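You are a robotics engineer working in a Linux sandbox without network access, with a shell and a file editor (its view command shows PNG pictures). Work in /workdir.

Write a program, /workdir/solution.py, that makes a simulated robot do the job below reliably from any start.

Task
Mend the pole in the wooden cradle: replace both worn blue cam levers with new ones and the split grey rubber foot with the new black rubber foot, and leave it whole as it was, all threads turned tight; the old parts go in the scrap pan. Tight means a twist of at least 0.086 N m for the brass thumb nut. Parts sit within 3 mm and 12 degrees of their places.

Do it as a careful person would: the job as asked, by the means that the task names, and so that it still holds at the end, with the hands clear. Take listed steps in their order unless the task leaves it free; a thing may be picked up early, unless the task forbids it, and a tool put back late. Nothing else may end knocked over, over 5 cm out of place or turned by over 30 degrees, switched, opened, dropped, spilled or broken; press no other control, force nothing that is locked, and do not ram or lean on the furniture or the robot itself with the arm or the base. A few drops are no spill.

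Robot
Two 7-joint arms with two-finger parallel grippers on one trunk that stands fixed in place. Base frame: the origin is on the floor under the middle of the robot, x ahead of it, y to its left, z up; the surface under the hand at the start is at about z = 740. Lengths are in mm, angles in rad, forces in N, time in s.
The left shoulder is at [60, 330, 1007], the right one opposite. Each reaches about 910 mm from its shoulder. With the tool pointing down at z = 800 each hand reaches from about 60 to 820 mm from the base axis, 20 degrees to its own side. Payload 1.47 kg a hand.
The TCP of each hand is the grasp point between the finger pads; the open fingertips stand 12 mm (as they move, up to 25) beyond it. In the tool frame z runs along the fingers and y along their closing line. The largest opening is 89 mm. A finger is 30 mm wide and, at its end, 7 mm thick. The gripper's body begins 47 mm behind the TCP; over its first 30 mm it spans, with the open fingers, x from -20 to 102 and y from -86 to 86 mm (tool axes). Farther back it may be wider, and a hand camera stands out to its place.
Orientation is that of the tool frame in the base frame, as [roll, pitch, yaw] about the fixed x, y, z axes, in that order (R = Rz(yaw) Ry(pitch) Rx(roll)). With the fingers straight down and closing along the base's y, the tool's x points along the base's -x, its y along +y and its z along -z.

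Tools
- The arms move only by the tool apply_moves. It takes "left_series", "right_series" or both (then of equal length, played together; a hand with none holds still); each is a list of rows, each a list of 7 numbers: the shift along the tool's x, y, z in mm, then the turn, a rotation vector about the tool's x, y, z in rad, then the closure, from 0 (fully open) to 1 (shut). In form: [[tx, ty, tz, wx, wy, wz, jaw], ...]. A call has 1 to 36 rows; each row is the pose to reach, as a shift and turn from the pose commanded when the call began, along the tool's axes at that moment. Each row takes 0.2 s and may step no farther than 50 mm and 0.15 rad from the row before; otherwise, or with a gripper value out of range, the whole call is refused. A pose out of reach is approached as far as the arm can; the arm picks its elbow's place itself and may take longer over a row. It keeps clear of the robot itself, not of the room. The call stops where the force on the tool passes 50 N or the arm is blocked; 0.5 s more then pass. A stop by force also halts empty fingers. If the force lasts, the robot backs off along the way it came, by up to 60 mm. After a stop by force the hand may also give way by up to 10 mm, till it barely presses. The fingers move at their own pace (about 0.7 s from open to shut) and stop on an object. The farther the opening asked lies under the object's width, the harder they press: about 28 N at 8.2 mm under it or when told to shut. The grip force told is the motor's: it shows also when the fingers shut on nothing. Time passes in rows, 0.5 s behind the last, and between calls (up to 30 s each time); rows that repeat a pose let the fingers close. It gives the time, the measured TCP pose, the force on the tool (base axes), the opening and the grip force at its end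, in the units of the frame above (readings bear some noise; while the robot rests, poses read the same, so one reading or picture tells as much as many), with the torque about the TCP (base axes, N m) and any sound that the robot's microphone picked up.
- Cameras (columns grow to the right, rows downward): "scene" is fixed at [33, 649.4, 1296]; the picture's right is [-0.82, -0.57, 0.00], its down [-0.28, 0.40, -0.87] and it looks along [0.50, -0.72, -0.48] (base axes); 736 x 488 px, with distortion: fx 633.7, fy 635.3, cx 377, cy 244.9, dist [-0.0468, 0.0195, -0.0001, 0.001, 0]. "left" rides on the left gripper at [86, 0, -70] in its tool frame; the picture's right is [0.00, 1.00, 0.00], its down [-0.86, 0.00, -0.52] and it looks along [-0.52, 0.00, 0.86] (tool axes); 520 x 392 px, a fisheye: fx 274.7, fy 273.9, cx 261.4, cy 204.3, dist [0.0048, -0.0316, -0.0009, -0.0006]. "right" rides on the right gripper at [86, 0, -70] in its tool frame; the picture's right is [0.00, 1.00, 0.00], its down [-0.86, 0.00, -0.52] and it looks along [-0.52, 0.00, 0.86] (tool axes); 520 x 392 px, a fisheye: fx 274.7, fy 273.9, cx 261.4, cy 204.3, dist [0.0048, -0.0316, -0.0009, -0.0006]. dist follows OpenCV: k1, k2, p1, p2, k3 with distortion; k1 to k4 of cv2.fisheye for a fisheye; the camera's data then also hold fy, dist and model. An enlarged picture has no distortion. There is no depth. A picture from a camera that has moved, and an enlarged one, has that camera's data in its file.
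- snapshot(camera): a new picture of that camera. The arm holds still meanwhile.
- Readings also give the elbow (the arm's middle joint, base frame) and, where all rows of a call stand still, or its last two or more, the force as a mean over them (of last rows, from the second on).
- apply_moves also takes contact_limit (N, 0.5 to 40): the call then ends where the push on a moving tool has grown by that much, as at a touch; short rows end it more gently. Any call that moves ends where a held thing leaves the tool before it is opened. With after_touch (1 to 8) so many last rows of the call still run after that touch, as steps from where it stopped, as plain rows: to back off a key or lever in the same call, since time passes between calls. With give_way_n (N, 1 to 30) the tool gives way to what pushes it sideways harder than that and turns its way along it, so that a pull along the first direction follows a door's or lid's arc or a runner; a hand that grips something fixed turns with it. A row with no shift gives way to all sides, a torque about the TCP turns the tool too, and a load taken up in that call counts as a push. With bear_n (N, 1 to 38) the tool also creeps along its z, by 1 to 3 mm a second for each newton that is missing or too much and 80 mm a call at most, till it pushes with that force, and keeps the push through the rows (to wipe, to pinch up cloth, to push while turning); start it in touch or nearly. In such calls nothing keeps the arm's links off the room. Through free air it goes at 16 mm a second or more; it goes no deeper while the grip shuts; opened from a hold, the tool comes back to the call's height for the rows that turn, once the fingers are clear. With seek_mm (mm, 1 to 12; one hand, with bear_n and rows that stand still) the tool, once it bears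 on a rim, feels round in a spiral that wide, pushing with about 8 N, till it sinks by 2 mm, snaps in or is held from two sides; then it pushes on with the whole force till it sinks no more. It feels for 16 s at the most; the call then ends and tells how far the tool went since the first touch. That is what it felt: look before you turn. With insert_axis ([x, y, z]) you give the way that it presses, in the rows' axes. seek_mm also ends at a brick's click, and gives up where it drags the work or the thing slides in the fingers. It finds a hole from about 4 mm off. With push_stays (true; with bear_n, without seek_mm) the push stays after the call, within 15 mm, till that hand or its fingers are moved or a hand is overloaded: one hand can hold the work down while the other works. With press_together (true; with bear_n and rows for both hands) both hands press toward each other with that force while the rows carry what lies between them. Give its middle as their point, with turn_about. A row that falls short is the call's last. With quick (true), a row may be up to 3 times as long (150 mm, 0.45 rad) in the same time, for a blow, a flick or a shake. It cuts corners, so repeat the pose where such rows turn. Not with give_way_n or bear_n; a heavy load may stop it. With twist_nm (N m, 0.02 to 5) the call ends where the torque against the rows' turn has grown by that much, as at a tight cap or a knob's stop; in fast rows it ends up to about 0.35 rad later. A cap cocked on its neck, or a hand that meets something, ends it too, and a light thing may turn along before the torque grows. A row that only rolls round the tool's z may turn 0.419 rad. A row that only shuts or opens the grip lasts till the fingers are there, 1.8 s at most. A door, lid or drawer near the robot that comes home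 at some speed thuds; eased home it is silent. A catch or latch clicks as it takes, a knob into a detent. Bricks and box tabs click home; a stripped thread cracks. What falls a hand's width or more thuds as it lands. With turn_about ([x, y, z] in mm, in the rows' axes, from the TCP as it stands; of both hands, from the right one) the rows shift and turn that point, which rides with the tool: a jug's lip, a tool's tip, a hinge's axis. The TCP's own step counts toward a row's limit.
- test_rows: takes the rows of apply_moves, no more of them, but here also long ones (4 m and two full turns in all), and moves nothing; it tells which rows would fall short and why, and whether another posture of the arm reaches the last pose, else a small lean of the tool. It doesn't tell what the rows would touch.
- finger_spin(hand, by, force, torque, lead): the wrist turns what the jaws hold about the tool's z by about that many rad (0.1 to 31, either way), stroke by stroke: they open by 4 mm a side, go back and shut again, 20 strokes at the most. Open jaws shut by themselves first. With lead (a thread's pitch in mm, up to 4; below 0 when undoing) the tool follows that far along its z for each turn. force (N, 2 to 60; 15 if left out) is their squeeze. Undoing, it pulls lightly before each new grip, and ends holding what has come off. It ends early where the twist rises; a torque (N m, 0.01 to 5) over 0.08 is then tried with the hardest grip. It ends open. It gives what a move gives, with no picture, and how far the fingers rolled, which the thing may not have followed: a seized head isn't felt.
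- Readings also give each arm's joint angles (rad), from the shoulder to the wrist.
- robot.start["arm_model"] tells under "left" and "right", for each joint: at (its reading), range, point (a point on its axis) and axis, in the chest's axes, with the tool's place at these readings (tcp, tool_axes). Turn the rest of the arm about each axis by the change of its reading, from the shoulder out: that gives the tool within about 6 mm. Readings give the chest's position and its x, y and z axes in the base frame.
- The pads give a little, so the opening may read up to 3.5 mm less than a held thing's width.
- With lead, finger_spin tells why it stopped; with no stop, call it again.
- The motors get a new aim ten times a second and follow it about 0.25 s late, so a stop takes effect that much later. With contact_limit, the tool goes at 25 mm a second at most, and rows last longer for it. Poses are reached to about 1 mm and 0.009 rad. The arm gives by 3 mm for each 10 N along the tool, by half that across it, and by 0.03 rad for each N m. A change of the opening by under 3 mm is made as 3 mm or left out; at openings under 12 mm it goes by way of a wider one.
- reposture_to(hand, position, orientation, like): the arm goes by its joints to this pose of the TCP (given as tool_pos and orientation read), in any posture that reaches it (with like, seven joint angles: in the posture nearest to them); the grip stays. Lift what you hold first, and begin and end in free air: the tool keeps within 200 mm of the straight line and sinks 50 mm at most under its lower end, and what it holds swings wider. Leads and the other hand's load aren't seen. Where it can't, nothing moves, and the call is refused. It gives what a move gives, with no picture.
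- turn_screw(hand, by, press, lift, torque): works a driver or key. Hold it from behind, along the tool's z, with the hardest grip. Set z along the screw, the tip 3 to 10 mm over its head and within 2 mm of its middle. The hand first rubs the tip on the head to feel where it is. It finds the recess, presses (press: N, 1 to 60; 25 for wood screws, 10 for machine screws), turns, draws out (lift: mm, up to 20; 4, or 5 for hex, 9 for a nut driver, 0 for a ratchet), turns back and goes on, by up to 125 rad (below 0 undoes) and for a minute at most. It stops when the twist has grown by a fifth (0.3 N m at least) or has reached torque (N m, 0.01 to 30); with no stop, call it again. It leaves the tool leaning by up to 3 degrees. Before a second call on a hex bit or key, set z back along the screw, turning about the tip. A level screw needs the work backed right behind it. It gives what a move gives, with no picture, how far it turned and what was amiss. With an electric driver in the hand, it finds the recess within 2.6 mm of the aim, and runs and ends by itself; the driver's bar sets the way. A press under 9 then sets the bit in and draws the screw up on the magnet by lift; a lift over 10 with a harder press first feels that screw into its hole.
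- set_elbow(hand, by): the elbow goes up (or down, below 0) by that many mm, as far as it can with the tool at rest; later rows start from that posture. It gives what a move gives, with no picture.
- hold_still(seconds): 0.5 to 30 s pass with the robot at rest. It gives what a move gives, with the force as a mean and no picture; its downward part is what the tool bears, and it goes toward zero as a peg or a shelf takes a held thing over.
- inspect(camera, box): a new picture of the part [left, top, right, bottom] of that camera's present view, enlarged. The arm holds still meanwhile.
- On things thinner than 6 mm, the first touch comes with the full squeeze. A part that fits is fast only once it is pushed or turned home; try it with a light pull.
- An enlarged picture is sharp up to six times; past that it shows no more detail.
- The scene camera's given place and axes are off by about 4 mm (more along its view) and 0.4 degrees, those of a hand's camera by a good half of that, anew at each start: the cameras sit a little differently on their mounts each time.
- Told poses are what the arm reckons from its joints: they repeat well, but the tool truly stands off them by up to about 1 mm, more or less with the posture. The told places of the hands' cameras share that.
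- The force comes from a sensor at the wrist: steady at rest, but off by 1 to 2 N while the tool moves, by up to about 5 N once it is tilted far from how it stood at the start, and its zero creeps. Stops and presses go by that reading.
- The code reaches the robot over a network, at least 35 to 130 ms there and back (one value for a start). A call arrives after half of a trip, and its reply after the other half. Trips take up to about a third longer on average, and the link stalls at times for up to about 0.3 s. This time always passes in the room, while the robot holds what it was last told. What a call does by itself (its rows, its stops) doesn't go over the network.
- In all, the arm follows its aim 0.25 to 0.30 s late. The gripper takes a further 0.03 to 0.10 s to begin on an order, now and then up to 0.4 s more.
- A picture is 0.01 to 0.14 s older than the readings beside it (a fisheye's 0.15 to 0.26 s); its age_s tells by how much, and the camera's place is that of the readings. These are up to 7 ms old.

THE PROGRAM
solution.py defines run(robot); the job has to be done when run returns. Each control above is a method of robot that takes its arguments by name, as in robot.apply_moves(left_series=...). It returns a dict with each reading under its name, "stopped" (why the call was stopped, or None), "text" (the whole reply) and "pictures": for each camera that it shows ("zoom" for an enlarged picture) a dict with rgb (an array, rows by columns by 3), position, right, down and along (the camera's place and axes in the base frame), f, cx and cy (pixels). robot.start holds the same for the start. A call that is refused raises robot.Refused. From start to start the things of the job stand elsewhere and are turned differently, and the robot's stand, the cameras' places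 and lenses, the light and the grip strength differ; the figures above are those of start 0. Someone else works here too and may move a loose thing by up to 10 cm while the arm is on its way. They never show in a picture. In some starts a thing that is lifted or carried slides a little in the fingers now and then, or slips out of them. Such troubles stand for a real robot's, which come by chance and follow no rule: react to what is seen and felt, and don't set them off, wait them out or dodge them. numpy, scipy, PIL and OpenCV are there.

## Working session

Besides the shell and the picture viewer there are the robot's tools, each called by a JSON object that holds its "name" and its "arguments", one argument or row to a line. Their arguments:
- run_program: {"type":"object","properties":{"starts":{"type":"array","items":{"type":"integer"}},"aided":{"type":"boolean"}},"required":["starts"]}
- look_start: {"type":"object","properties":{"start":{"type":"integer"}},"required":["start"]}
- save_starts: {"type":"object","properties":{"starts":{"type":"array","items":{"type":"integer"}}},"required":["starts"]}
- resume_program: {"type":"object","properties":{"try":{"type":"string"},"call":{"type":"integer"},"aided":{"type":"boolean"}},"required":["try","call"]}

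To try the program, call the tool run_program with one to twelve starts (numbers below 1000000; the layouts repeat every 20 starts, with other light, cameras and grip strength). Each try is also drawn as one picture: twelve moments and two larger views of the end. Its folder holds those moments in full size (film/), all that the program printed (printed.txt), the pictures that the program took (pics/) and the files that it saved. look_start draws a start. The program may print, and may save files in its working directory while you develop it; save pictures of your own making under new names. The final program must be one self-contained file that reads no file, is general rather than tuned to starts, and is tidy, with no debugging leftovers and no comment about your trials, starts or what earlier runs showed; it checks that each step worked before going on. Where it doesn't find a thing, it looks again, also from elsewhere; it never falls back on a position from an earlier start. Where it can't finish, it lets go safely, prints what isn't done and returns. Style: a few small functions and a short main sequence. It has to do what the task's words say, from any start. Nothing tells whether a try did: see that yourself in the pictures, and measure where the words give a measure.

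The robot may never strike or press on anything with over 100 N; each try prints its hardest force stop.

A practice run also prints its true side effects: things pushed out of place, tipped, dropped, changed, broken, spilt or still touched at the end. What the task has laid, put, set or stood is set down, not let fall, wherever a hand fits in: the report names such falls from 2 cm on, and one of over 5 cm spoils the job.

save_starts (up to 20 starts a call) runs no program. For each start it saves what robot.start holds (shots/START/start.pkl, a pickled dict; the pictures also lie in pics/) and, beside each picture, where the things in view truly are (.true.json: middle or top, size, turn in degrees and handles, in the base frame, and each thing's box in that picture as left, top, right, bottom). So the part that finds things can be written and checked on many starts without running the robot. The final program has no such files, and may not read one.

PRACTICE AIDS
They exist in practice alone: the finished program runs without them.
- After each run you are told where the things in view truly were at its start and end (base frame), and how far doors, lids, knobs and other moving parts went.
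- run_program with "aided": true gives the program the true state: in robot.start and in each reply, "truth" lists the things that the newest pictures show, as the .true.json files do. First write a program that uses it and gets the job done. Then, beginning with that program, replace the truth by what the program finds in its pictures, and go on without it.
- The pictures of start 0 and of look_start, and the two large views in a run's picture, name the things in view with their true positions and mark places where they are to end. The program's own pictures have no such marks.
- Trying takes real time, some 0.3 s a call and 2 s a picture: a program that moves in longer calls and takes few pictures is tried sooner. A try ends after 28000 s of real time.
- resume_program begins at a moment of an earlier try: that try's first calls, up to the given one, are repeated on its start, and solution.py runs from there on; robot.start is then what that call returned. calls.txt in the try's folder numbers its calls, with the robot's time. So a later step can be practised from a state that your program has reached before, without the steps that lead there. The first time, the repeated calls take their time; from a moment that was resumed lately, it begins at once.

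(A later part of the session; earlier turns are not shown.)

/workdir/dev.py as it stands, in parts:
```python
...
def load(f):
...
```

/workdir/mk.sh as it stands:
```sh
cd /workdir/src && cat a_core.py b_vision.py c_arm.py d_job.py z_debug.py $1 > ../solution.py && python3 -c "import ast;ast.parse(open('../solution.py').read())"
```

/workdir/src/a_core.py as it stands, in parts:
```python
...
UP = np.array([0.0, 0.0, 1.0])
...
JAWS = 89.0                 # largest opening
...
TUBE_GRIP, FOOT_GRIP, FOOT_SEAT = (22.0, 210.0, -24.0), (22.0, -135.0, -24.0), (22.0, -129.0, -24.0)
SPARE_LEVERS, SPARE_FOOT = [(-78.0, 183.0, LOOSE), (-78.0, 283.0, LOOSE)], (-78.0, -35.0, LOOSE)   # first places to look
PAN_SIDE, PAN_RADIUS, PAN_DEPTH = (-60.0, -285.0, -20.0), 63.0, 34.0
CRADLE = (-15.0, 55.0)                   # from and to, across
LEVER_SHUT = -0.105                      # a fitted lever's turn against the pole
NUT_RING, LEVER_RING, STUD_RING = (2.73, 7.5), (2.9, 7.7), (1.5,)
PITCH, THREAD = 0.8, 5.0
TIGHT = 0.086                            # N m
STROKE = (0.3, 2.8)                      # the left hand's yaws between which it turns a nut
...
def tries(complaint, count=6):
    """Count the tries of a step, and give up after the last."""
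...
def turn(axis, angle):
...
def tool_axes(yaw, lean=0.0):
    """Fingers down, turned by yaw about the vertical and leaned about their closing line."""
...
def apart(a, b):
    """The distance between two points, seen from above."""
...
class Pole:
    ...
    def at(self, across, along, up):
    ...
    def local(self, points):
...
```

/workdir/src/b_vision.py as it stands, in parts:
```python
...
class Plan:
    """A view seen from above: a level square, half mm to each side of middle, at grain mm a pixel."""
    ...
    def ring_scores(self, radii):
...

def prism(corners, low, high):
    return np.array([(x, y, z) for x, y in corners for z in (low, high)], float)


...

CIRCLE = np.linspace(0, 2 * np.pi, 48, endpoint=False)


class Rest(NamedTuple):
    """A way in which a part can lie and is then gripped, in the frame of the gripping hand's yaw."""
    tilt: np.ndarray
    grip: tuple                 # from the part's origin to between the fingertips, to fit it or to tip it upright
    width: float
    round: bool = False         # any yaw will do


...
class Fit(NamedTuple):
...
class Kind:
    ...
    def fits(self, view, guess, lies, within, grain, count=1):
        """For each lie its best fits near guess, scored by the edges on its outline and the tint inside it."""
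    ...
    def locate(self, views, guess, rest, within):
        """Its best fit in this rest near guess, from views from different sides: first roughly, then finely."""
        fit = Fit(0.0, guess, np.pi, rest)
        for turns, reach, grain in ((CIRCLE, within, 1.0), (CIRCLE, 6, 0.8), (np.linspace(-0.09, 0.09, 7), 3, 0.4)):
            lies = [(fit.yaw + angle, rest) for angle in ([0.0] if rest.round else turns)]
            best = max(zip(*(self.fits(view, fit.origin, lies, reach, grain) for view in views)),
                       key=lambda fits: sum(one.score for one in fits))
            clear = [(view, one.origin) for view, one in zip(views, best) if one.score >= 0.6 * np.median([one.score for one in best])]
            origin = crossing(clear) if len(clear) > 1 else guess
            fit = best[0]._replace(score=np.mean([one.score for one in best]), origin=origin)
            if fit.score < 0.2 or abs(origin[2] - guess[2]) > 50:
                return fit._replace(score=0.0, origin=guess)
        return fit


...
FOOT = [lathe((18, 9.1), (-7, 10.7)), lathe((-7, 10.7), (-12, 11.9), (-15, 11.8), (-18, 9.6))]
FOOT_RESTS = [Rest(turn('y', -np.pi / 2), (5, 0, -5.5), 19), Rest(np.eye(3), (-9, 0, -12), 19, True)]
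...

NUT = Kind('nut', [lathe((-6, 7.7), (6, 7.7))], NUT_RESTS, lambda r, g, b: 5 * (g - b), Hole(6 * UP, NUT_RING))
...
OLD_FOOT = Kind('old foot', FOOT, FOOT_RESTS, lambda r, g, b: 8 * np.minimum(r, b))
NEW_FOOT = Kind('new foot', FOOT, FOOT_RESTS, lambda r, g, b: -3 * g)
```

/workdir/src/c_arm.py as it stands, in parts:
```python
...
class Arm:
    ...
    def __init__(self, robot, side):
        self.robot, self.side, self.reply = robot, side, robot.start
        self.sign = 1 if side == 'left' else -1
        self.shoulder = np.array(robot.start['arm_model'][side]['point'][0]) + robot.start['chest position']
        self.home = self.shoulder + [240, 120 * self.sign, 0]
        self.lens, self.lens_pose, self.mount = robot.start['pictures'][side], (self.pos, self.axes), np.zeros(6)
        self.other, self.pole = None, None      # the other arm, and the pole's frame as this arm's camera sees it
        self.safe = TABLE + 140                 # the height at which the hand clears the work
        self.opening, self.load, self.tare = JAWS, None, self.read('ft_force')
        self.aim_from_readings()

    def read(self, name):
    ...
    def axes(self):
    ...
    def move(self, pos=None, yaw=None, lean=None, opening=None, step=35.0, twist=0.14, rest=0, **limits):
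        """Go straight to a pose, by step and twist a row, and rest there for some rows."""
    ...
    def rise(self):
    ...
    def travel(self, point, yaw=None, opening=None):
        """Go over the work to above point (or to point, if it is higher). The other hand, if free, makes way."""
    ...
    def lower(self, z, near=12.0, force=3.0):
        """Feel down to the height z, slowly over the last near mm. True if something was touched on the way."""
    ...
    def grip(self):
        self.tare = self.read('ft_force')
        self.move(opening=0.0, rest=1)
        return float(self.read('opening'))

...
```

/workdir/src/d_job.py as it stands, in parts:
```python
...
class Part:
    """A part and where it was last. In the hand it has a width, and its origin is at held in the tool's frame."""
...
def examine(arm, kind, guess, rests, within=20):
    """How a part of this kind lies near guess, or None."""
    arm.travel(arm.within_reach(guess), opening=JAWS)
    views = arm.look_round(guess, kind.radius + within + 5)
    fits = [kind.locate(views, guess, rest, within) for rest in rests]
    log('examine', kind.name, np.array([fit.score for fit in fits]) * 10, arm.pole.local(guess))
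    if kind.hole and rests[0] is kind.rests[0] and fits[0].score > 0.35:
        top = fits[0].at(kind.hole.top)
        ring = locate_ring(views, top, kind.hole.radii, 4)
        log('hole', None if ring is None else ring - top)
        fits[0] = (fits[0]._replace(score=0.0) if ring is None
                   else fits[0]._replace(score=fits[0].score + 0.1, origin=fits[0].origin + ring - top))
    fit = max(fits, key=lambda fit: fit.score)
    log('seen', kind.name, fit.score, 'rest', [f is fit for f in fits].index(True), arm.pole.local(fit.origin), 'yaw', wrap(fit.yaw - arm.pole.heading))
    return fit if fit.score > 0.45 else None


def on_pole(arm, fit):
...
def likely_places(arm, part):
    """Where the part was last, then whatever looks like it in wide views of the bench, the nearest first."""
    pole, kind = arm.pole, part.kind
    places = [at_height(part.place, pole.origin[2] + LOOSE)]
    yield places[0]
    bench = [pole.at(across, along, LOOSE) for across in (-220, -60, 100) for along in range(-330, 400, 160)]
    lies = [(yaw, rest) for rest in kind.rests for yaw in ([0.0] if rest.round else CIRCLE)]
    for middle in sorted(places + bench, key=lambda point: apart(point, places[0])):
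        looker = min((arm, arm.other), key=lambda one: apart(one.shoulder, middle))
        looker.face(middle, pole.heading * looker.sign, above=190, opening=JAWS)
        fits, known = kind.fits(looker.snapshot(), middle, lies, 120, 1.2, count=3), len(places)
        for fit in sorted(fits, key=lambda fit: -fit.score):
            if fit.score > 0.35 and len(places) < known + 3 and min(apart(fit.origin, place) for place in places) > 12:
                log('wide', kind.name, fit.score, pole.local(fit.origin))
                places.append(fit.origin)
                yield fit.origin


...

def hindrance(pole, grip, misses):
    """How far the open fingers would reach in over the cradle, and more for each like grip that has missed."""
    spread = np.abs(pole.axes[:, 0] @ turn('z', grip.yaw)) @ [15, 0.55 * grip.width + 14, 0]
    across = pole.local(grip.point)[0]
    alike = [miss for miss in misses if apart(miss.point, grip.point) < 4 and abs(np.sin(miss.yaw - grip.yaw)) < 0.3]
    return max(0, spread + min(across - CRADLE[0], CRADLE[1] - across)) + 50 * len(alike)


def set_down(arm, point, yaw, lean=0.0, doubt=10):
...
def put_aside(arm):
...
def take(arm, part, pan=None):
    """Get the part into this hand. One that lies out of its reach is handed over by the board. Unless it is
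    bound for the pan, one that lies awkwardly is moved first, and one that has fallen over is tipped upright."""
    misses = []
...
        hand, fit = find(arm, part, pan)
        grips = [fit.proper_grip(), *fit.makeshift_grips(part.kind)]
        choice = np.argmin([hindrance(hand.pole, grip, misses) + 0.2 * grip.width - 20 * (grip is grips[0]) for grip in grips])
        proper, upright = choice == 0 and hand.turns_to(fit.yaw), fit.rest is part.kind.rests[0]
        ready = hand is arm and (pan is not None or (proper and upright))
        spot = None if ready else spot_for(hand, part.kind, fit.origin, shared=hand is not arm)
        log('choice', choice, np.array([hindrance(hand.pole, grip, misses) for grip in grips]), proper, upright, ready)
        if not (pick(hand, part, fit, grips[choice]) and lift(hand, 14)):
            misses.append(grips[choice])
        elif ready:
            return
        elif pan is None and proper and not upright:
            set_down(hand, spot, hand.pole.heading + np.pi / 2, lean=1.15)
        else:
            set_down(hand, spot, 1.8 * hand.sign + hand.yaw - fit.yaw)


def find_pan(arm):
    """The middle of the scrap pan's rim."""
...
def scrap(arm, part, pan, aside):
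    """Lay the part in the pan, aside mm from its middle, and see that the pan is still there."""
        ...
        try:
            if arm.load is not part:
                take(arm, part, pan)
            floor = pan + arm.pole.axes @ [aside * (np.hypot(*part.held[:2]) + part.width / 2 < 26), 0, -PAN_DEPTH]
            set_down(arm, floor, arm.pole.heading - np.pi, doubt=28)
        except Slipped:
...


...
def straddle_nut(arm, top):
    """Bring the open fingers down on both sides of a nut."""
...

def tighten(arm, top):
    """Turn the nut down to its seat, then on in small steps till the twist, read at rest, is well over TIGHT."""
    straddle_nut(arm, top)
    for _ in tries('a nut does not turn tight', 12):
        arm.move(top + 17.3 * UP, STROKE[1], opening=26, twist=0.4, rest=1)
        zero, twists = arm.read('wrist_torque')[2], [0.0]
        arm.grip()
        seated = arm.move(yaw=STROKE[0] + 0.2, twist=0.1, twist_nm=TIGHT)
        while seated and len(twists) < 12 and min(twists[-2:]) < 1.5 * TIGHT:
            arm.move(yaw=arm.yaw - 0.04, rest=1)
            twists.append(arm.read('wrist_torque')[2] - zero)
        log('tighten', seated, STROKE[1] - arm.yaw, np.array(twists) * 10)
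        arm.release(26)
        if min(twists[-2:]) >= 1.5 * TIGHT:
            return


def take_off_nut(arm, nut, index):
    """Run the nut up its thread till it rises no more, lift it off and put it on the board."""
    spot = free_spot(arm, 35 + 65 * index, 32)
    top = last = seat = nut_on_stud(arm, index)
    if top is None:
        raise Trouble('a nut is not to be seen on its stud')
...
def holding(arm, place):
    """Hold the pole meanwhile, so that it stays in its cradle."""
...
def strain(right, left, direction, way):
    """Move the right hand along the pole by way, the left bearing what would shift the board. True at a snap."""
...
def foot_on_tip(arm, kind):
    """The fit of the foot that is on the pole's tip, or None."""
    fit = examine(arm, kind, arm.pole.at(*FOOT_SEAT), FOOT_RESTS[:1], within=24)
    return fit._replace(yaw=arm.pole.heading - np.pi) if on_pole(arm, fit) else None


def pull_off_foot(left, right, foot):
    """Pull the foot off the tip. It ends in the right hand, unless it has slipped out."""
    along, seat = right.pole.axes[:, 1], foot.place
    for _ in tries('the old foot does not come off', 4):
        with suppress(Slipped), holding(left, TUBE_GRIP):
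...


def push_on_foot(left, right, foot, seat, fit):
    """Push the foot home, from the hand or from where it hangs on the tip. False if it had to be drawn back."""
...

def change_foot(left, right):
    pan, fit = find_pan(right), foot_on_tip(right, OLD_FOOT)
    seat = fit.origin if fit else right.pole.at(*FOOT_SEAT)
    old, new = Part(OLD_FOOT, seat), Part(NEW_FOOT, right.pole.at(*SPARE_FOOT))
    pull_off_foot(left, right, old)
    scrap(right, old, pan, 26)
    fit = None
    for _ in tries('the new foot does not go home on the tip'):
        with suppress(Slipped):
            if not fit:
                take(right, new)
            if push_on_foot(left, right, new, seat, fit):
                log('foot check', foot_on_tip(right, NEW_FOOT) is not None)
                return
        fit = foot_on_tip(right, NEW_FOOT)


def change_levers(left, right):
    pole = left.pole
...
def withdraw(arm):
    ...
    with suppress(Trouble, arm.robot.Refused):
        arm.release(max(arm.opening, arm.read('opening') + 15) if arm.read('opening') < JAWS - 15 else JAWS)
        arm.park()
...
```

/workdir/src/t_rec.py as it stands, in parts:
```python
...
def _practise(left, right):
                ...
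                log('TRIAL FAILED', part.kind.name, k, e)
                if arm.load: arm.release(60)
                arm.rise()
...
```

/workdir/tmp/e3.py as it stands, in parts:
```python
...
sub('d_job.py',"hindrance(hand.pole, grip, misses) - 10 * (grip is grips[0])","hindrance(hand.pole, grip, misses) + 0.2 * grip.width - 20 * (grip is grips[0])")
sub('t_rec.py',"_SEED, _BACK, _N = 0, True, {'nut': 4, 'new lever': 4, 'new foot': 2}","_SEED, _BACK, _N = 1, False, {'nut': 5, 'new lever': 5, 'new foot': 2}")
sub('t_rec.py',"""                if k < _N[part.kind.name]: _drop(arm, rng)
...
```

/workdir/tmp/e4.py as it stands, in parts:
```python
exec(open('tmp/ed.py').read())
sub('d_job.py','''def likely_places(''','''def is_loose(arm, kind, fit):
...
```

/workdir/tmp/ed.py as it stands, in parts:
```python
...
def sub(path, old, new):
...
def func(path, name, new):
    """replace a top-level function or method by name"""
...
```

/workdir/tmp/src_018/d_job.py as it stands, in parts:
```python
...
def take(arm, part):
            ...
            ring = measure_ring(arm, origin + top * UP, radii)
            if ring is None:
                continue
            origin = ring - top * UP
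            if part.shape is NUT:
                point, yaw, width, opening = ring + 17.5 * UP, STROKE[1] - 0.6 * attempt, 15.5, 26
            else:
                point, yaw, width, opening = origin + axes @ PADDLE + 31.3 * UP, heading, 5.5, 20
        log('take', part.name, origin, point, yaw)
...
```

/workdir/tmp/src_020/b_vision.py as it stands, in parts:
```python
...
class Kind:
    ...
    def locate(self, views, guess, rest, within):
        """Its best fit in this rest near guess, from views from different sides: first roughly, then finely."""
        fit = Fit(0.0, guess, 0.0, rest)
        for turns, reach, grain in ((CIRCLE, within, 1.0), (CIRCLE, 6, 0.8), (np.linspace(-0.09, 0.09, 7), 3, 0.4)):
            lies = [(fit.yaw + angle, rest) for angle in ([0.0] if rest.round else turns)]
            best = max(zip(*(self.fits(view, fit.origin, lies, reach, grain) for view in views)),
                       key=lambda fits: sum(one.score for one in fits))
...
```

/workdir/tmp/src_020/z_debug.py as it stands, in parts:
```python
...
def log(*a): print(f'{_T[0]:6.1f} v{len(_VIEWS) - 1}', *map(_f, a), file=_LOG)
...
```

```bash
cd /workdir && cat > tmp/e5.py <<'E'
exec(open('tmp/ed.py').read())
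sub('b_vision.py',"lambda r, g, b: -3 * g)","lambda r, g, b: 9 * np.minimum(r, b) - 9.8 * g)")
# rests with their own sets of yaws
sub('b_vision.py',"    round: bool = False         # any yaw will do\n","    yaws: np.ndarray = CIRCLE   # those that look different\n")
sub('b_vision.py',"CIRCLE = np.linspace(0, 2 * np.pi, 48, endpoint=False)\n","CIRCLE = np.linspace(0, 2 * np.pi, 48, endpoint=False)\nHALF_CIRCLE, ANY_YAW = CIRCLE[12:36], CIRCLE[24:25]\n")
sub('b_vision.py','''        fit = Fit(0.0, guess, np.pi, rest)
        for turns, reach, grain in ((CIRCLE, within, 1.0), (CIRCLE, 6, 0.8), (np.linspace(-0.09, 0.09, 7), 3, 0.4)):
            lies = [(fit.yaw + angle, rest) for angle in ([0.0] if rest.round else turns)]
''','''        fit = Fit(0.0, guess, 0.0, rest)
        for reach, grain in ((within, 1.0), (6, 0.8), (3, 0.4)):
            lies = [(yaw, rest) for yaw in (rest.yaws if reach > 3 else fit.yaw + np.linspace(-0.09, 0.09, 7))]
''')
sub('b_vision.py',"(-9, 0, -12), 19, True)","(-9, 0, -12), 19, ANY_YAW)")
sub('b_vision.py',"NUT_RESTS = [Rest(np.eye(3), (0, 0, -1.7), 15.5, True), Rest(turn('y', -np.pi / 2), (-9, 0, -6.7), 15.5)]",
"NUT_RESTS = [Rest(np.eye(3), (0, 0, -1.7), 15.5, ANY_YAW), Rest(turn('y', -np.pi / 2), (-9, 0, -6.7), 15.5, HALF_CIRCLE)]\nUPSIDE_DOWN = Rest(np.eye(3), (-9, 0, -3.5), 15.5, ANY_YAW)")
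sub('b_vision.py','''def prism(''','''def is_countersunk(views, middle):
    """True if the hole with this middle shows the countersink that a nut has on its underside."""
    plans = [Plan(view, middle, 6, 0.15) for view in views]
    return np.mean([plan.ring_scores([COUNTERSINK])[plan.distance < 0.7].max() for plan in plans]) > 0.45


def prism(''')
sub('a_core.py',"NUT_RING, LEVER_RING, STUD_RING = (2.73, 7.5), (2.9, 7.7), (1.5,)","NUT_RING, LEVER_RING, STUD_RING, COUNTERSINK = (2.73, 7.5), (2.9, 7.7), (1.5,), 3.9     # radii")
sub('d_job.py',"for yaw in ([0.0] if rest.round else CIRCLE)]","for yaw in rest.yaws]")
sub('d_job.py','''        fits[0] = (fits[0]._replace(score=0.0) if ring is None
                   else fits[0]._replace(score=fits[0].score + 0.1, origin=fits[0].origin + ring - top))
''','''        if ring is None:
            fits[0] = fits[0]._replace(score=0.0)
        else:
            rest = UPSIDE_DOWN if kind is NUT and is_countersunk(views, ring) else rests[0]
            log('upside down', rest is UPSIDE_DOWN)
            fits[0] = Fit(fits[0].score + 0.1, fits[0].origin + ring - top, fits[0].yaw, rest)
''')
# the opening before a grip is the one to let go with
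sub('c_arm.py',"self.opening, self.load, self.tare = JAWS, None, self.read('ft_force')","self.opening, self.ungripped, self.load, self.tare = JAWS, JAWS, None, self.read('ft_force')")
sub('c_arm.py',"""        self.tare = self.read('ft_force')
        self.move(opening=0.0, rest=1)""","""        self.tare, self.ungripped = self.read('ft_force'), self.opening
        self.move(opening=0.0, rest=1)""")
func('c_arm.py','release','''
    def release(self):
        self.load = None
        self.move(opening=self.ungripped, rest=1)
''')
s=open('src/d_job.py').read()
s=s.replace("arm.release(max(arm.opening, arm.read('opening') + 15) if arm.read('opening') < JAWS - 15 else JAWS)","if arm.opening == 0:\n            arm.release()")
s=re.sub(r"release\((opening|45|26|part\.width \+ 1[01]|arm\.load\.width \+ 14)\)","release()",s)
open('src/d_job.py','w').write(s)
sub('t_rec.py',"arm.release(60)","arm.release()")
sub('a_core.py',"CRADLE = (-15.0, 55.0)                   # from and to, across","CRADLE = np.array([(-15.0, -140.0), (55.0, 450.0)])    # the corners of what pole and cradle cover")
func('d_job.py','hindrance','''
def hindrance(pole, grip, misses):
    """How far the open fingers would reach in over the cradle, and more for each like grip that has missed."""
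    spread = np.abs(pole.axes.T @ turn('z', grip.yaw))[:2, :2] @ [15, 0.55 * grip.width + 14]
    middle = pole.local(grip.point)[:2]
    alike = [miss for miss in misses if apart(miss.point, grip.point) < 4 and abs(np.sin(miss.yaw - grip.yaw)) < 0.3]
    return max(0, min(*(middle + spread - CRADLE[0]), *(CRADLE[1] + spread - middle))) + 50 * len(alike)
''')
sub('d_job.py','''    misses = []
    for _ in tries(f'the {part.kind.name} cannot be picked up', 16):
''','''    if arm.load is part:
        return
    misses = []
    for _ in tries(f'the {part.kind.name} cannot be picked up', 16):
''')
sub('d_job.py','''            if arm.load is not part:
                take(arm, part, pan)
''','''            take(arm, part, pan)
''')
func('d_job.py','tighten','''
def tighten(arm, top):
    """Turn the nut down to its seat, then on in small steps till twice the twist, read at rest, is well over TIGHT."""
    def is_tight():
        return sum(twist >= TIGHT * (1.5 if len(twists) < 25 else 1.2) for twist in twists) >= 2

    twists = []
    straddle_nut(arm, top)
    for _ in tries('a nut does not turn tight', 12):
        arm.move(top + 17.3 * UP, STROKE[1], opening=26, twist=0.4, rest=1)
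        zero = arm.read('wrist_torque')[2]
        arm.grip()
        seated = arm.move(yaw=STROKE[0] + 0.2, twist=0.1, twist_nm=TIGHT)
        for _ in range(12):
            if seated and not is_tight():
                arm.move(yaw=arm.yaw - 0.04, rest=1)
                twists.append(arm.read('wrist_torque')[2] - zero)
        log('tighten', seated, STROKE[1] - arm.yaw, np.array(twists) * 10)
        arm.release()
        if is_tight():
            return
''')
func('d_job.py','push_on_foot','''
def push_on_foot(left, right, seat):
    """Push the carried foot onto the tip. True if it snapped home. One that misses the tip is put aside."""
    along, yaw = right.pole.axes[:, 1], right.pole.heading - np.pi
    home = seat - tool_axes(yaw) @ right.load.held
    with holding(left, TUBE_GRIP):
        right.travel(home - 38 * along, yaw)
        right.lower(home[2])
        if not right.move(home - 10 * along, step=2, contact_limit=5):
            snapped = strain(right, left, along, 18)
            log('foot', right.pos - home, snapped)
            right.release()
            right.rise()
            return snapped
        log('EVENT foot misses', right.pos - home)
        right.move(right.aim - 30 * along, step=3)
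    put_aside(right)
    return False
''')
func('d_job.py','change_foot','''
def change_foot(left, right):
    pan, fit = find_pan(right), foot_on_tip(right, OLD_FOOT)
    seat = fit.origin if fit else right.pole.at(*FOOT_SEAT)
    old, new = Part(OLD_FOOT, seat), Part(NEW_FOOT, right.pole.at(*SPARE_FOOT))
    pull_off_foot(left, right, old)
    scrap(right, old, pan, 26)
    for attempt in tries('the new foot does not snap home on the tip'):
        hanging = attempt and foot_on_tip(right, NEW_FOOT)
        if hanging:
            new.place = hanging.origin
            pull_off_foot(left, right, new)
        with suppress(Slipped):
            take(right, new)
            if push_on_foot(left, right, seat):
                log('foot check', foot_on_tip(right, NEW_FOOT) is not None)
                return
''')
sub('d_job.py',"tries('the old foot does not come off', 4)","tries(f'the {foot.kind.name} does not come off', 4)")
sub('d_job.py',"    return fit._replace(yaw=arm.pole.heading - np.pi) if on_pole(arm, fit) else None","    return fit if on_pole(arm, fit) else None")
E
python3 tmp/e5.py; grep -n "release(" src/d_job.py; sed -i 's/^_SEED, _MAX = .*/_SEED, _MAX = 5, 1/; s/^_P = .*/_P = {"nut": 0.5, "old lever": 0.4, "new lever": 0.5, "old foot": 0.6, "new foot": 0.6}/' src/t_drop.py; sh mk.sh t_drop.py; python3 tmp/lint.py
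```

```text
202:    arm.release()
212:        arm.release()
234:    arm.release()
349:            return arm.release()
392:        arm.release()
426:        arm.release()
468:        arm.release()
542:                right.release()
548:            right.release()
561:            right.release()
612:            arm.release()
undefined set()
unused set()
```

```bash
cd /workdir && for f in runs/01[6-9]*/log.txt runs/024*/log.txt; do awk -v f=$f '/picked new foot|new foot/ {p=1} p && /~r/ && / 1[5-9] (stopped| )/ && /y -1\.5/ && /op (1[5-9]|2[0-3])/ {l=$0} p && /strain/ && l {sub(/ J .*/,"",l); print substr(f,6,11), substr(l,32,75); l=""; exit}' $f; done | tail -14; grep -h strain runs/024_start46/log.txt | tail -12 | cut -c1-70
```

```text
018_start60 ] e [-0.4 0.1 -0.3] y -1.57 F [0.1 0.8 -0.3] op 22.6 16  
018_start64  e [0.1 0.1 0.6] y -1.57 F [-0.2 0.2 -0.5] op 22.8 16  
018_start69 ] e [0.7 0.4 -0.1] y -1.58 F [0.3 0.1 0.1] op 22.8 16  
018_start71  e [-0.4 -0.1 -0.4] y -1.57 F [-0.2 0.2 0.6] op 22.8 17  
018_start72 ] e [0.1 0.4 -0.1] y -1.57 F [-0.8 -0.5 -0.6] op 22.9 17  
018_start88  e [-0.3 0.6 0.2] y -1.57 F [-1.1 0.2 -0.4] op 22.7 17  
018_start97  e [-0.1 0.3 -0.1] y -1.57 F [-0.4 -0.1 0.6] op 22.9 17  
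019_start61  [0.9 -0.2 0.6] y -1.57 F [1.3 -1.3 -0.9] op 22.8 16  
019_start70  e [0.3 0.3 -0.1] y -1.57 F [0.1 0.1 -0.6] op 22.8 17  
024_start46  e [-0.1 0.3 0.1] y -1.58 F [-0.1 0.5 0.7] op 22.0 16  
024_start61  [-0.5 -0.0 -0.0] y -1.57 F [-0.3 0.2 -0.6] op 22.0 17  
024_start67  e [-0.2 0.3 0.2] y -1.57 F [-0.1 -0.3 0.5] op 22.6 16  
024_start79  e [0.2 -19.7 0.1] y -1.57 F [-0.7 0.5 0.1] op 22.4 17 stopped in row 10 (r
024_start88  e [-0.1 0.4 0.4] y -1.57 F [-0.8 0.5 -0.3] op 22.0 17  
1350.5 v128 strain [0.1 0.2 0.0] [0.0 0.2 -0.3] 20.29 False
1351.5 v128 strain [0.2 0.3 -0.1] [-0.8 0.5 0.7] 23.49 False
1352.5 v128 strain [0.4 0.2 -0.2] [-0.7 0.1 -0.3] 27.19 False
1353.6 v128 strain [0.1 0.1 -0.2] [-1.3 0.7 1.0] 30.00 False
1354.7 v128 strain [0.1 0.0 0.1] [-0.3 0.0 -0.2] 32.79 False
1355.7 v128 strain [0.0 0.1 0.0] [-0.6 0.2 -0.2] 35.90 False
1356.7 v128 strain [0.1 0.1 -0.1] [-0.7 0.4 -0.3] 38.60 False
1491.4 v142 strain [0.0 0.0 -0.1] [-0.8 -0.4 0.1] 2.80 False
1492.4 v142 strain [0.3 -3.5 0.3] [-0.3 0.1 0.0] 3.60 False
1493.5 v142 strain [0.2 -7.3 -0.1] [-1.0 0.6 -0.2] 4.01 False
1495.5 v142 strain [0.7 -10.7 -0.2] [0.3 9.2 0.6] 4.41 False
1496.6 v142 strain [1.0 -14.0 -0.2] [0.0 8.8 0.4] 5.21 True
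```

```bash
cd /workdir && sed -i 's/strain(right, left, along, 18)/strain(right, left, along, 25)/' src/d_job.py && sh mk.sh t_drop.py && cat > tmp/ev.sh <<'E'
for d in runs/$1_start*; do echo == $d; grep -v '~' $d/log.txt | grep -E "FAILED|EVENT|upside down True|foot \[|TRIAL" | grep -vE "examine|choice|wide|(snap|pop) None|click|picked|missed.*XX" | cut -c1-${2:-100}; done
E
```

```text
(no output)
```

{"name": "run_program", "arguments": {
  "starts": [53,79,62,85,90,57]
}}

```text
start 53: the program ran to its end; ended at 1358 s after 794 calls; force stops 0; side effects: none; picture: runs/025_start53/film.png
truly, at the start (base frame, mm): white cam lever middle [410.0, 328.0, 770.0], turned -90.0 degrees; white cam lever middle [410.0, 228.0, 770.0], turned -90.0 degrees; brass thumb nut middle [486.0, 120.0, 805.0], turned -90.0 degrees; brass thumb nut middle [486.0, 45.0, 805.0], turned -90.0 degrees; black rubber foot middle [408.0, 10.0, 767.0], turned -90.0 degrees; worn blue cam lever middle [488.0, 138.0, 799.0], turned -90.0 degrees; worn blue cam lever middle [488.0, 63.0, 799.0], turned -90.0 degrees; split grey rubber foot middle [508.0, -84.0, 787.0], turned 180.0 degrees; scrap pan middle [401.0, -251.0, 773.0], turned -14.0 degrees; teal hire pole middle [500.0, 235.0, 793.0], turned -90.0 degrees; pole service board middle [458.0, 140.0, 769.0], turned -90.0 degrees
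truly, at the end (base frame, mm): white cam lever middle [487.0, 138.0, 799.0], turned -91.0 degrees; white cam lever middle [488.0, 63.0, 799.0], turned -93.0 degrees; brass thumb nut middle [486.0, 120.0, 805.0], turned -47.0 degrees; brass thumb nut middle [486.0, 45.0, 805.0], turned -19.0 degrees; black rubber foot middle [508.0, -84.0, 787.0], turned -180.0 degrees; worn blue cam lever middle [388.0, -252.0, 768.0], turned 94.0 degrees; worn blue cam lever middle [371.0, -257.0, 768.0], turned 96.0 degrees; split grey rubber foot middle [427.0, -252.0, 769.0], turned 162.0 degrees; scrap pan middle [402.0, -253.0, 773.0], turned -14.0 degrees; teal hire pole middle [500.0, 235.0, 793.0], turned -90.0 degrees; green hiking shorts middle [529.0, -542.0, 773.0], its own corners (two of the hem, then the upper outer ends) [[481.0, -532.0, 741.0], [487.0, -649.0, 741.0], [596.0, -664.0, 745.0], [622.0, -515.0, 743.0]], the middle of its top edge [551.0, -619.0, 741.0], 19% lying open; pole service board middle [457.0, 141.0, 769.0], turned -90.0 degrees

start 79: the program ran to its end; ended at 1449 s after 844 calls; force stops 0; side effects: none; picture: runs/025_start79/film.png
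truly, at the start (base frame, mm): white cam lever middle [410.0, 428.0, 770.0], turned -90.0 degrees; white cam lever middle [410.0, 328.0, 770.0], turned -90.0 degrees; brass thumb nut middle [486.0, 220.0, 805.0], turned -90.0 degrees; brass thumb nut middle [486.0, 145.0, 805.0], turned -90.0 degrees; black rubber foot middle [408.0, 110.0, 767.0], turned -90.0 degrees; worn blue cam lever middle [488.0, 238.0, 799.0], turned -90.0 degrees; worn blue cam lever middle [488.0, 163.0, 799.0], turned -90.0 degrees; split grey rubber foot middle [508.0, 16.0, 787.0], turned 180.0 degrees; scrap pan middle [395.0, -148.0, 773.0], turned 91.0 degrees; teal hire pole middle [500.0, 335.0, 793.0], turned -90.0 degrees; pole service board middle [458.0, 240.0, 769.0], turned -90.0 degrees
truly, at the end (base frame, mm): white cam lever middle [488.0, 240.0, 799.0], turned -92.0 degrees; white cam lever middle [488.0, 165.0, 799.0], turned -93.0 degrees; brass thumb nut middle [486.0, 222.0, 805.0], turned -20.0 degrees; brass thumb nut middle [486.0, 147.0, 805.0], turned -43.0 degrees; black rubber foot middle [508.0, 18.0, 787.0], turned -180.0 degrees; worn blue cam lever middle [391.0, -144.0, 770.0], turned -5.0 degrees; worn blue cam lever middle [361.0, -146.0, 768.0], turned 96.0 degrees; split grey rubber foot middle [428.0, -152.0, 769.0], turned -11.0 degrees; scrap pan middle [391.0, -148.0, 773.0], turned 90.0 degrees; teal hire pole middle [500.0, 337.0, 793.0], turned -90.0 degrees; green hiking shorts middle [529.0, -442.0, 773.0], its own corners (two of the hem, then the upper outer ends) [[481.0, -432.0, 741.0], [487.0, -549.0, 741.0], [596.0, -564.0, 745.0], [622.0, -415.0, 743.0]], the middle of its top edge [551.0, -519.0, 741.0], 19% lying open; pole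 service board middle [458.0, 241.0, 769.0], turned -90.0 degrees

start 62: the program ran to its end; ended at 1624 s after 893 calls; force stops 0; side effects: none; picture: runs/025_start62/film.png
truly, at the start (base frame, mm): white cam lever middle [510.0, 328.0, 770.0], turned -90.0 degrees; white cam lever middle [510.0, 228.0, 770.0], turned -90.0 degrees; brass thumb nut middle [586.0, 120.0, 805.0], turned -90.0 degrees; brass thumb nut middle [586.0, 45.0, 805.0], turned -90.0 degrees; black rubber foot middle [508.0, 10.0, 767.0], turned -90.0 degrees; worn blue cam lever middle [588.0, 138.0, 799.0], turned -90.0 degrees; worn blue cam lever middle [588.0, 63.0, 799.0], turned -90.0 degrees; split grey rubber foot middle [608.0, -84.0, 787.0], turned 180.0 degrees; scrap pan middle [557.0, -313.0, 771.0], turned -25.0 degrees; pole service board middle [558.0, 140.0, 769.0], turned -90.0 degrees; teal hire pole middle [601.0, 235.0, 793.0], turned -90.0 degrees
truly, at the end (base frame, mm): white cam lever middle [588.0, 137.0, 799.0], turned -92.0 degrees; white cam lever middle [589.0, 62.0, 799.0], turned -93.0 degrees; brass thumb nut middle [586.0, 119.0, 805.0], turned -68.0 degrees; brass thumb nut middle [586.0, 44.0, 805.0], turned -46.0 degrees; black rubber foot middle [608.0, -85.0, 787.0], turned 0.0 degrees; worn blue cam lever middle [549.0, -343.0, 759.0], turned 94.0 degrees; worn blue cam lever middle [528.0, -321.0, 764.0], turned 95.0 degrees; split grey rubber foot middle [581.0, -311.0, 767.0], turned -25.0 degrees; scrap pan middle [558.0, -316.0, 770.0], turned -26.0 degrees; teal hire pole middle [600.0, 234.0, 793.0], turned -90.0 degrees; green hiking shorts middle [629.0, -543.0, 773.0], its own corners (two of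 the hem, then the upper outer ends) [[581.0, -533.0, 741.0], [587.0, -650.0, 741.0], [696.0, -664.0, 745.0], [722.0, -515.0, 743.0]], the middle of its top edge [650.0, -619.0, 741.0], 19% lying open

start 85: the program ran to its end; ended at 1500 s after 851 calls; force stops 0; side effects: none; picture: runs/025_start85/film.png
truly, at the start (base frame, mm): white cam lever middle [460.0, 378.0, 770.0], turned -90.0 degrees; white cam lever middle [460.0, 278.0, 770.0], turned -90.0 degrees; brass thumb nut middle [536.0, 170.0, 805.0], turned -90.0 degrees; brass thumb nut middle [536.0, 95.0, 805.0], turned -90.0 degrees; black rubber foot middle [458.0, 60.0, 767.0], turned -90.0 degrees; worn blue cam lever middle [538.0, 188.0, 799.0], turned -90.0 degrees; worn blue cam lever middle [538.0, 113.0, 799.0], turned -90.0 degrees; split grey rubber foot middle [558.0, -34.0, 787.0], turned 180.0 degrees; scrap pan middle [501.0, -152.0, 773.0], turned 84.0 degrees; teal hire pole middle [551.0, 285.0, 793.0], turned -90.0 degrees; pole service board middle [508.0, 190.0, 769.0], turned -90.0 degrees
truly, at the end (base frame, mm): white cam lever middle [539.0, 189.0, 799.0], turned -92.0 degrees; white cam lever middle [539.0, 114.0, 799.0], turned -93.0 degrees; brass thumb nut middle [537.0, 171.0, 805.0], turned -46.0 degrees; brass thumb nut middle [537.0, 96.0, 805.0], turned -33.0 degrees; black rubber foot middle [558.0, -33.0, 787.0], turned -180.0 degrees; worn blue cam lever middle [492.0, -152.0, 768.0], turned 97.0 degrees; worn blue cam lever middle [469.0, -151.0, 768.0], turned 94.0 degrees; split grey rubber foot middle [524.0, -154.0, 769.0], turned 18.0 degrees; scrap pan middle [498.0, -153.0, 773.0], turned 84.0 degrees; teal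 hire pole middle [551.0, 286.0, 793.0], turned -90.0 degrees; green hiking shorts middle [579.0, -493.0, 773.0], its own corners (two of the hem, then the upper outer ends) [[531.0, -483.0, 741.0], [537.0, -600.0, 741.0], [646.0, -614.0, 745.0], [672.0, -465.0, 743.0]], the middle of its top edge [600.0, -569.0, 741.0], 19% lying open; pole service board middle [509.0, 190.0, 769.0], turned -90.0 degrees

start 90: the program ran to its end; ended at 1489 s after 855 calls; force stops 0; side effects: none; picture: runs/025_start90/film.png
truly, at the start (base frame, mm): white cam lever middle [460.0, 328.0, 770.0], turned -90.0 degrees; white cam lever middle [460.0, 228.0, 770.0], turned -90.0 degrees; brass thumb nut middle [536.0, 120.0, 805.0], turned -90.0 degrees; brass thumb nut middle [536.0, 45.0, 805.0], turned -90.0 degrees; black rubber foot middle [458.0, 10.0, 767.0], turned -90.0 degrees; worn blue cam lever middle [538.0, 138.0, 799.0], turned -90.0 degrees; worn blue cam lever middle [538.0, 63.0, 799.0], turned -90.0 degrees; split grey rubber foot middle [558.0, -84.0, 787.0], turned 180.0 degrees; scrap pan middle [409.0, -201.0, 773.0], turned 136.0 degrees; teal hire pole middle [551.0, 235.0, 793.0], turned -90.0 degrees; pole service board middle [508.0, 140.0, 769.0], turned -90.0 degrees
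truly, at the end (base frame, mm): white cam lever middle [538.0, 139.0, 799.0], turned -92.0 degrees; white cam lever middle [539.0, 64.0, 799.0], turned -93.0 degrees; brass thumb nut middle [536.0, 121.0, 805.0], turned -68.0 degrees; brass thumb nut middle [537.0, 46.0, 805.0], turned -40.0 degrees; black rubber foot middle [558.0, -83.0, 787.0], turned 0.0 degrees; worn blue cam lever middle [398.0, -198.0, 768.0], turned 92.0 degrees; worn blue cam lever middle [378.0, -200.0, 768.0], turned 101.0 degrees; split grey rubber foot middle [434.0, -202.0, 769.0], turned 161.0 degrees; scrap pan middle [412.0, -201.0, 773.0], turned 136.0 degrees; teal hire pole middle [551.0, 236.0, 793.0], turned -90.0 degrees; green hiking shorts middle [579.0, -543.0, 773.0], its own corners (two of the hem, then the upper outer ends) [[531.0, -533.0, 741.0], [537.0, -650.0, 741.0], [646.0, -664.0, 745.0], [672.0, -515.0, 743.0]], the middle of its top edge [600.0, -619.0, 741.0], 19% lying open

start 57: the program ran to its end; ended at 1723 s after 976 calls; force stops 0; side effects: none; picture: runs/025_start57/film.png
truly, at the start (base frame, mm): white cam lever middle [460.0, 378.0, 770.0], turned -90.0 degrees; white cam lever middle [460.0, 278.0, 770.0], turned -90.0 degrees; brass thumb nut middle [536.0, 170.0, 805.0], turned -90.0 degrees; brass thumb nut middle [536.0, 95.0, 805.0], turned -90.0 degrees; black rubber foot middle [458.0, 60.0, 767.0], turned -90.0 degrees; worn blue cam lever middle [538.0, 188.0, 799.0], turned -90.0 degrees; worn blue cam lever middle [538.0, 113.0, 799.0], turned -90.0 degrees; split grey rubber foot middle [558.0, -34.0, 787.0], turned 180.0 degrees; scrap pan middle [459.0, -247.0, 773.0], turned -161.0 degrees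; teal hire pole middle [551.0, 285.0, 793.0], turned -90.0 degrees; pole service board middle [508.0, 190.0, 769.0], turned -90.0 degrees; pole leaflet middle [812.0, 150.0, 873.0], turned -97.0 degrees
truly, at the end (base frame, mm): white cam lever middle [538.0, 188.0, 799.0], turned -92.0 degrees; white cam lever middle [539.0, 113.0, 799.0], turned -93.0 degrees; brass thumb nut middle [536.0, 171.0, 805.0], turned -147.0 degrees; brass thumb nut middle [536.0, 96.0, 805.0], turned -34.0 degrees; black rubber foot middle [558.0, -34.0, 787.0], turned 180.0 degrees; worn blue cam lever middle [454.0, -257.0, 768.0], turned 43.0 degrees; worn blue cam lever middle [449.0, -243.0, 768.0], turned 7.0 degrees; split grey rubber foot middle [506.0, -250.0, 769.0], turned -169.0 degrees; scrap pan middle [459.0, -247.0, 773.0], turned -161.0 degrees; teal hire pole middle [551.0, 285.0, 793.0], turned -90.0 degrees; green hiking shorts middle [579.0, -493.0, 773.0], its own corners (two of the hem, then the upper outer ends) [[531.0, -483.0, 741.0], [537.0, -600.0, 741.0], [646.0, -614.0, 745.0], [672.0, -465.0, 743.0]], the middle of its top edge [600.0, -569.0, 741.0], 19% lying open; pole service board middle [508.0, 190.0, 769.0], turned -90.0 degrees
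```

```bash
cd /workdir && sh tmp/ev.sh 025; cp -r src tmp/src_025
```

```text
== runs/025_start53
 205.5 v19 EVENT left [439.7 68.3 865.0] thud None False
 205.5 v19 EVENT SLIPPED nut [-46.1 22.8 54.7]
 675.4 v65 EVENT SLIPPED new lever [-69.5 201.8 36.9]
1335.4 v125 foot [0.7 0.6 1.2] True
== runs/025_start57
 446.4 v39 EVENT SLIPPED old lever [-29.3 -21.7 54.8]
 483.5 v46 EVENT missed old lever [0.5 0.2 36.5] [18.4] 5.50
 796.5 v78 EVENT SLIPPED new lever [-57.7 270.6 55.0]
 888.4 v92 EVENT left [472.9 442.0 918.1] None None True
 888.4 v92 EVENT unwind left [-10.3 -3.1 -26.1] [2.8 0.1 -3.1 2.3 0.0 0.9 -3.1]
1244.4 v122 EVENT SLIPPED nut [-69.6 99.6 4.3]
1276.1 v128 EVENT left [527.7 173.1 865.1] None stopped in row 5 (left hand): the held thing left th
1276.1 v128 EVENT SLIPPED nut [-9.4 78.0 54.9]
1297.2 v134 EVENT missed nut [0.4 0.6 31.8] [29.5] 15.50
1586.8 v155 EVENT SLIPPED old foot [11.8 -198.4 54.8]
1699.3 v166 foot [-0.3 0.2 1.5] True
== runs/025_start62
 605.5 v51 EVENT SLIPPED old lever [-4.4 80.4 54.9]
 787.2 v69 EVENT SLIPPED new lever [-38.2 140.3 54.3]
1190.5 v111 EVENT missed nut [0.1 0.1 -0.4] [0.0] 15.50
1230.8 v118 EVENT left [567.6 140.9 865.0] thud None False
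1230.8 v118 EVENT SLIPPED nut [-18.6 97.2 55.1]
1490.5 v138 EVENT SLIPPED old foot [7.5 -264.8 54.8]
1599.0 v145 foot [-0.9 2.3 -0.1] True
== runs/025_start79
 575.6 v51 EVENT SLIPPED old lever [-4.0 82.5 55.0]
 704.7 v69 EVENT SLIPPED new lever [-54.7 170.2 54.8]
 904.8 v95 EVENT SLIPPED nut [-70.0 35.6 21.5]
1327.8 v131 EVENT SLIPPED old foot [5.9 -197.3 55.0]
1426.5 v138 foot [-0.3 1.1 1.3] True
== runs/025_start85
 504.2 v46 EVENT SLIPPED old lever [-67.1 -120.9 55.3]
 820.6 v78 EVENT SLIPPED new lever [-30.0 210.6 54.7]
1347.7 v124 EVENT SLIPPED old foot [-2.3 -227.4 55.5]
1476.2 v137 foot [-1.4 0.2 1.4] True
== runs/025_start90
 585.2 v51 EVENT SLIPPED old lever [-3.8 82.4 55.0]
1105.8 v105 EVENT left [465.0 145.8 865.0] None stopped in row 4 (left hand): the held thing left th
1105.8 v105 EVENT SLIPPED nut [-71.6 100.5 54.5]
1136.2 v111 EVENT SLIPPED nut [-71.3 101.1 38.3]
1465.4 v135 foot [0.8 0.7 0.7] True
```

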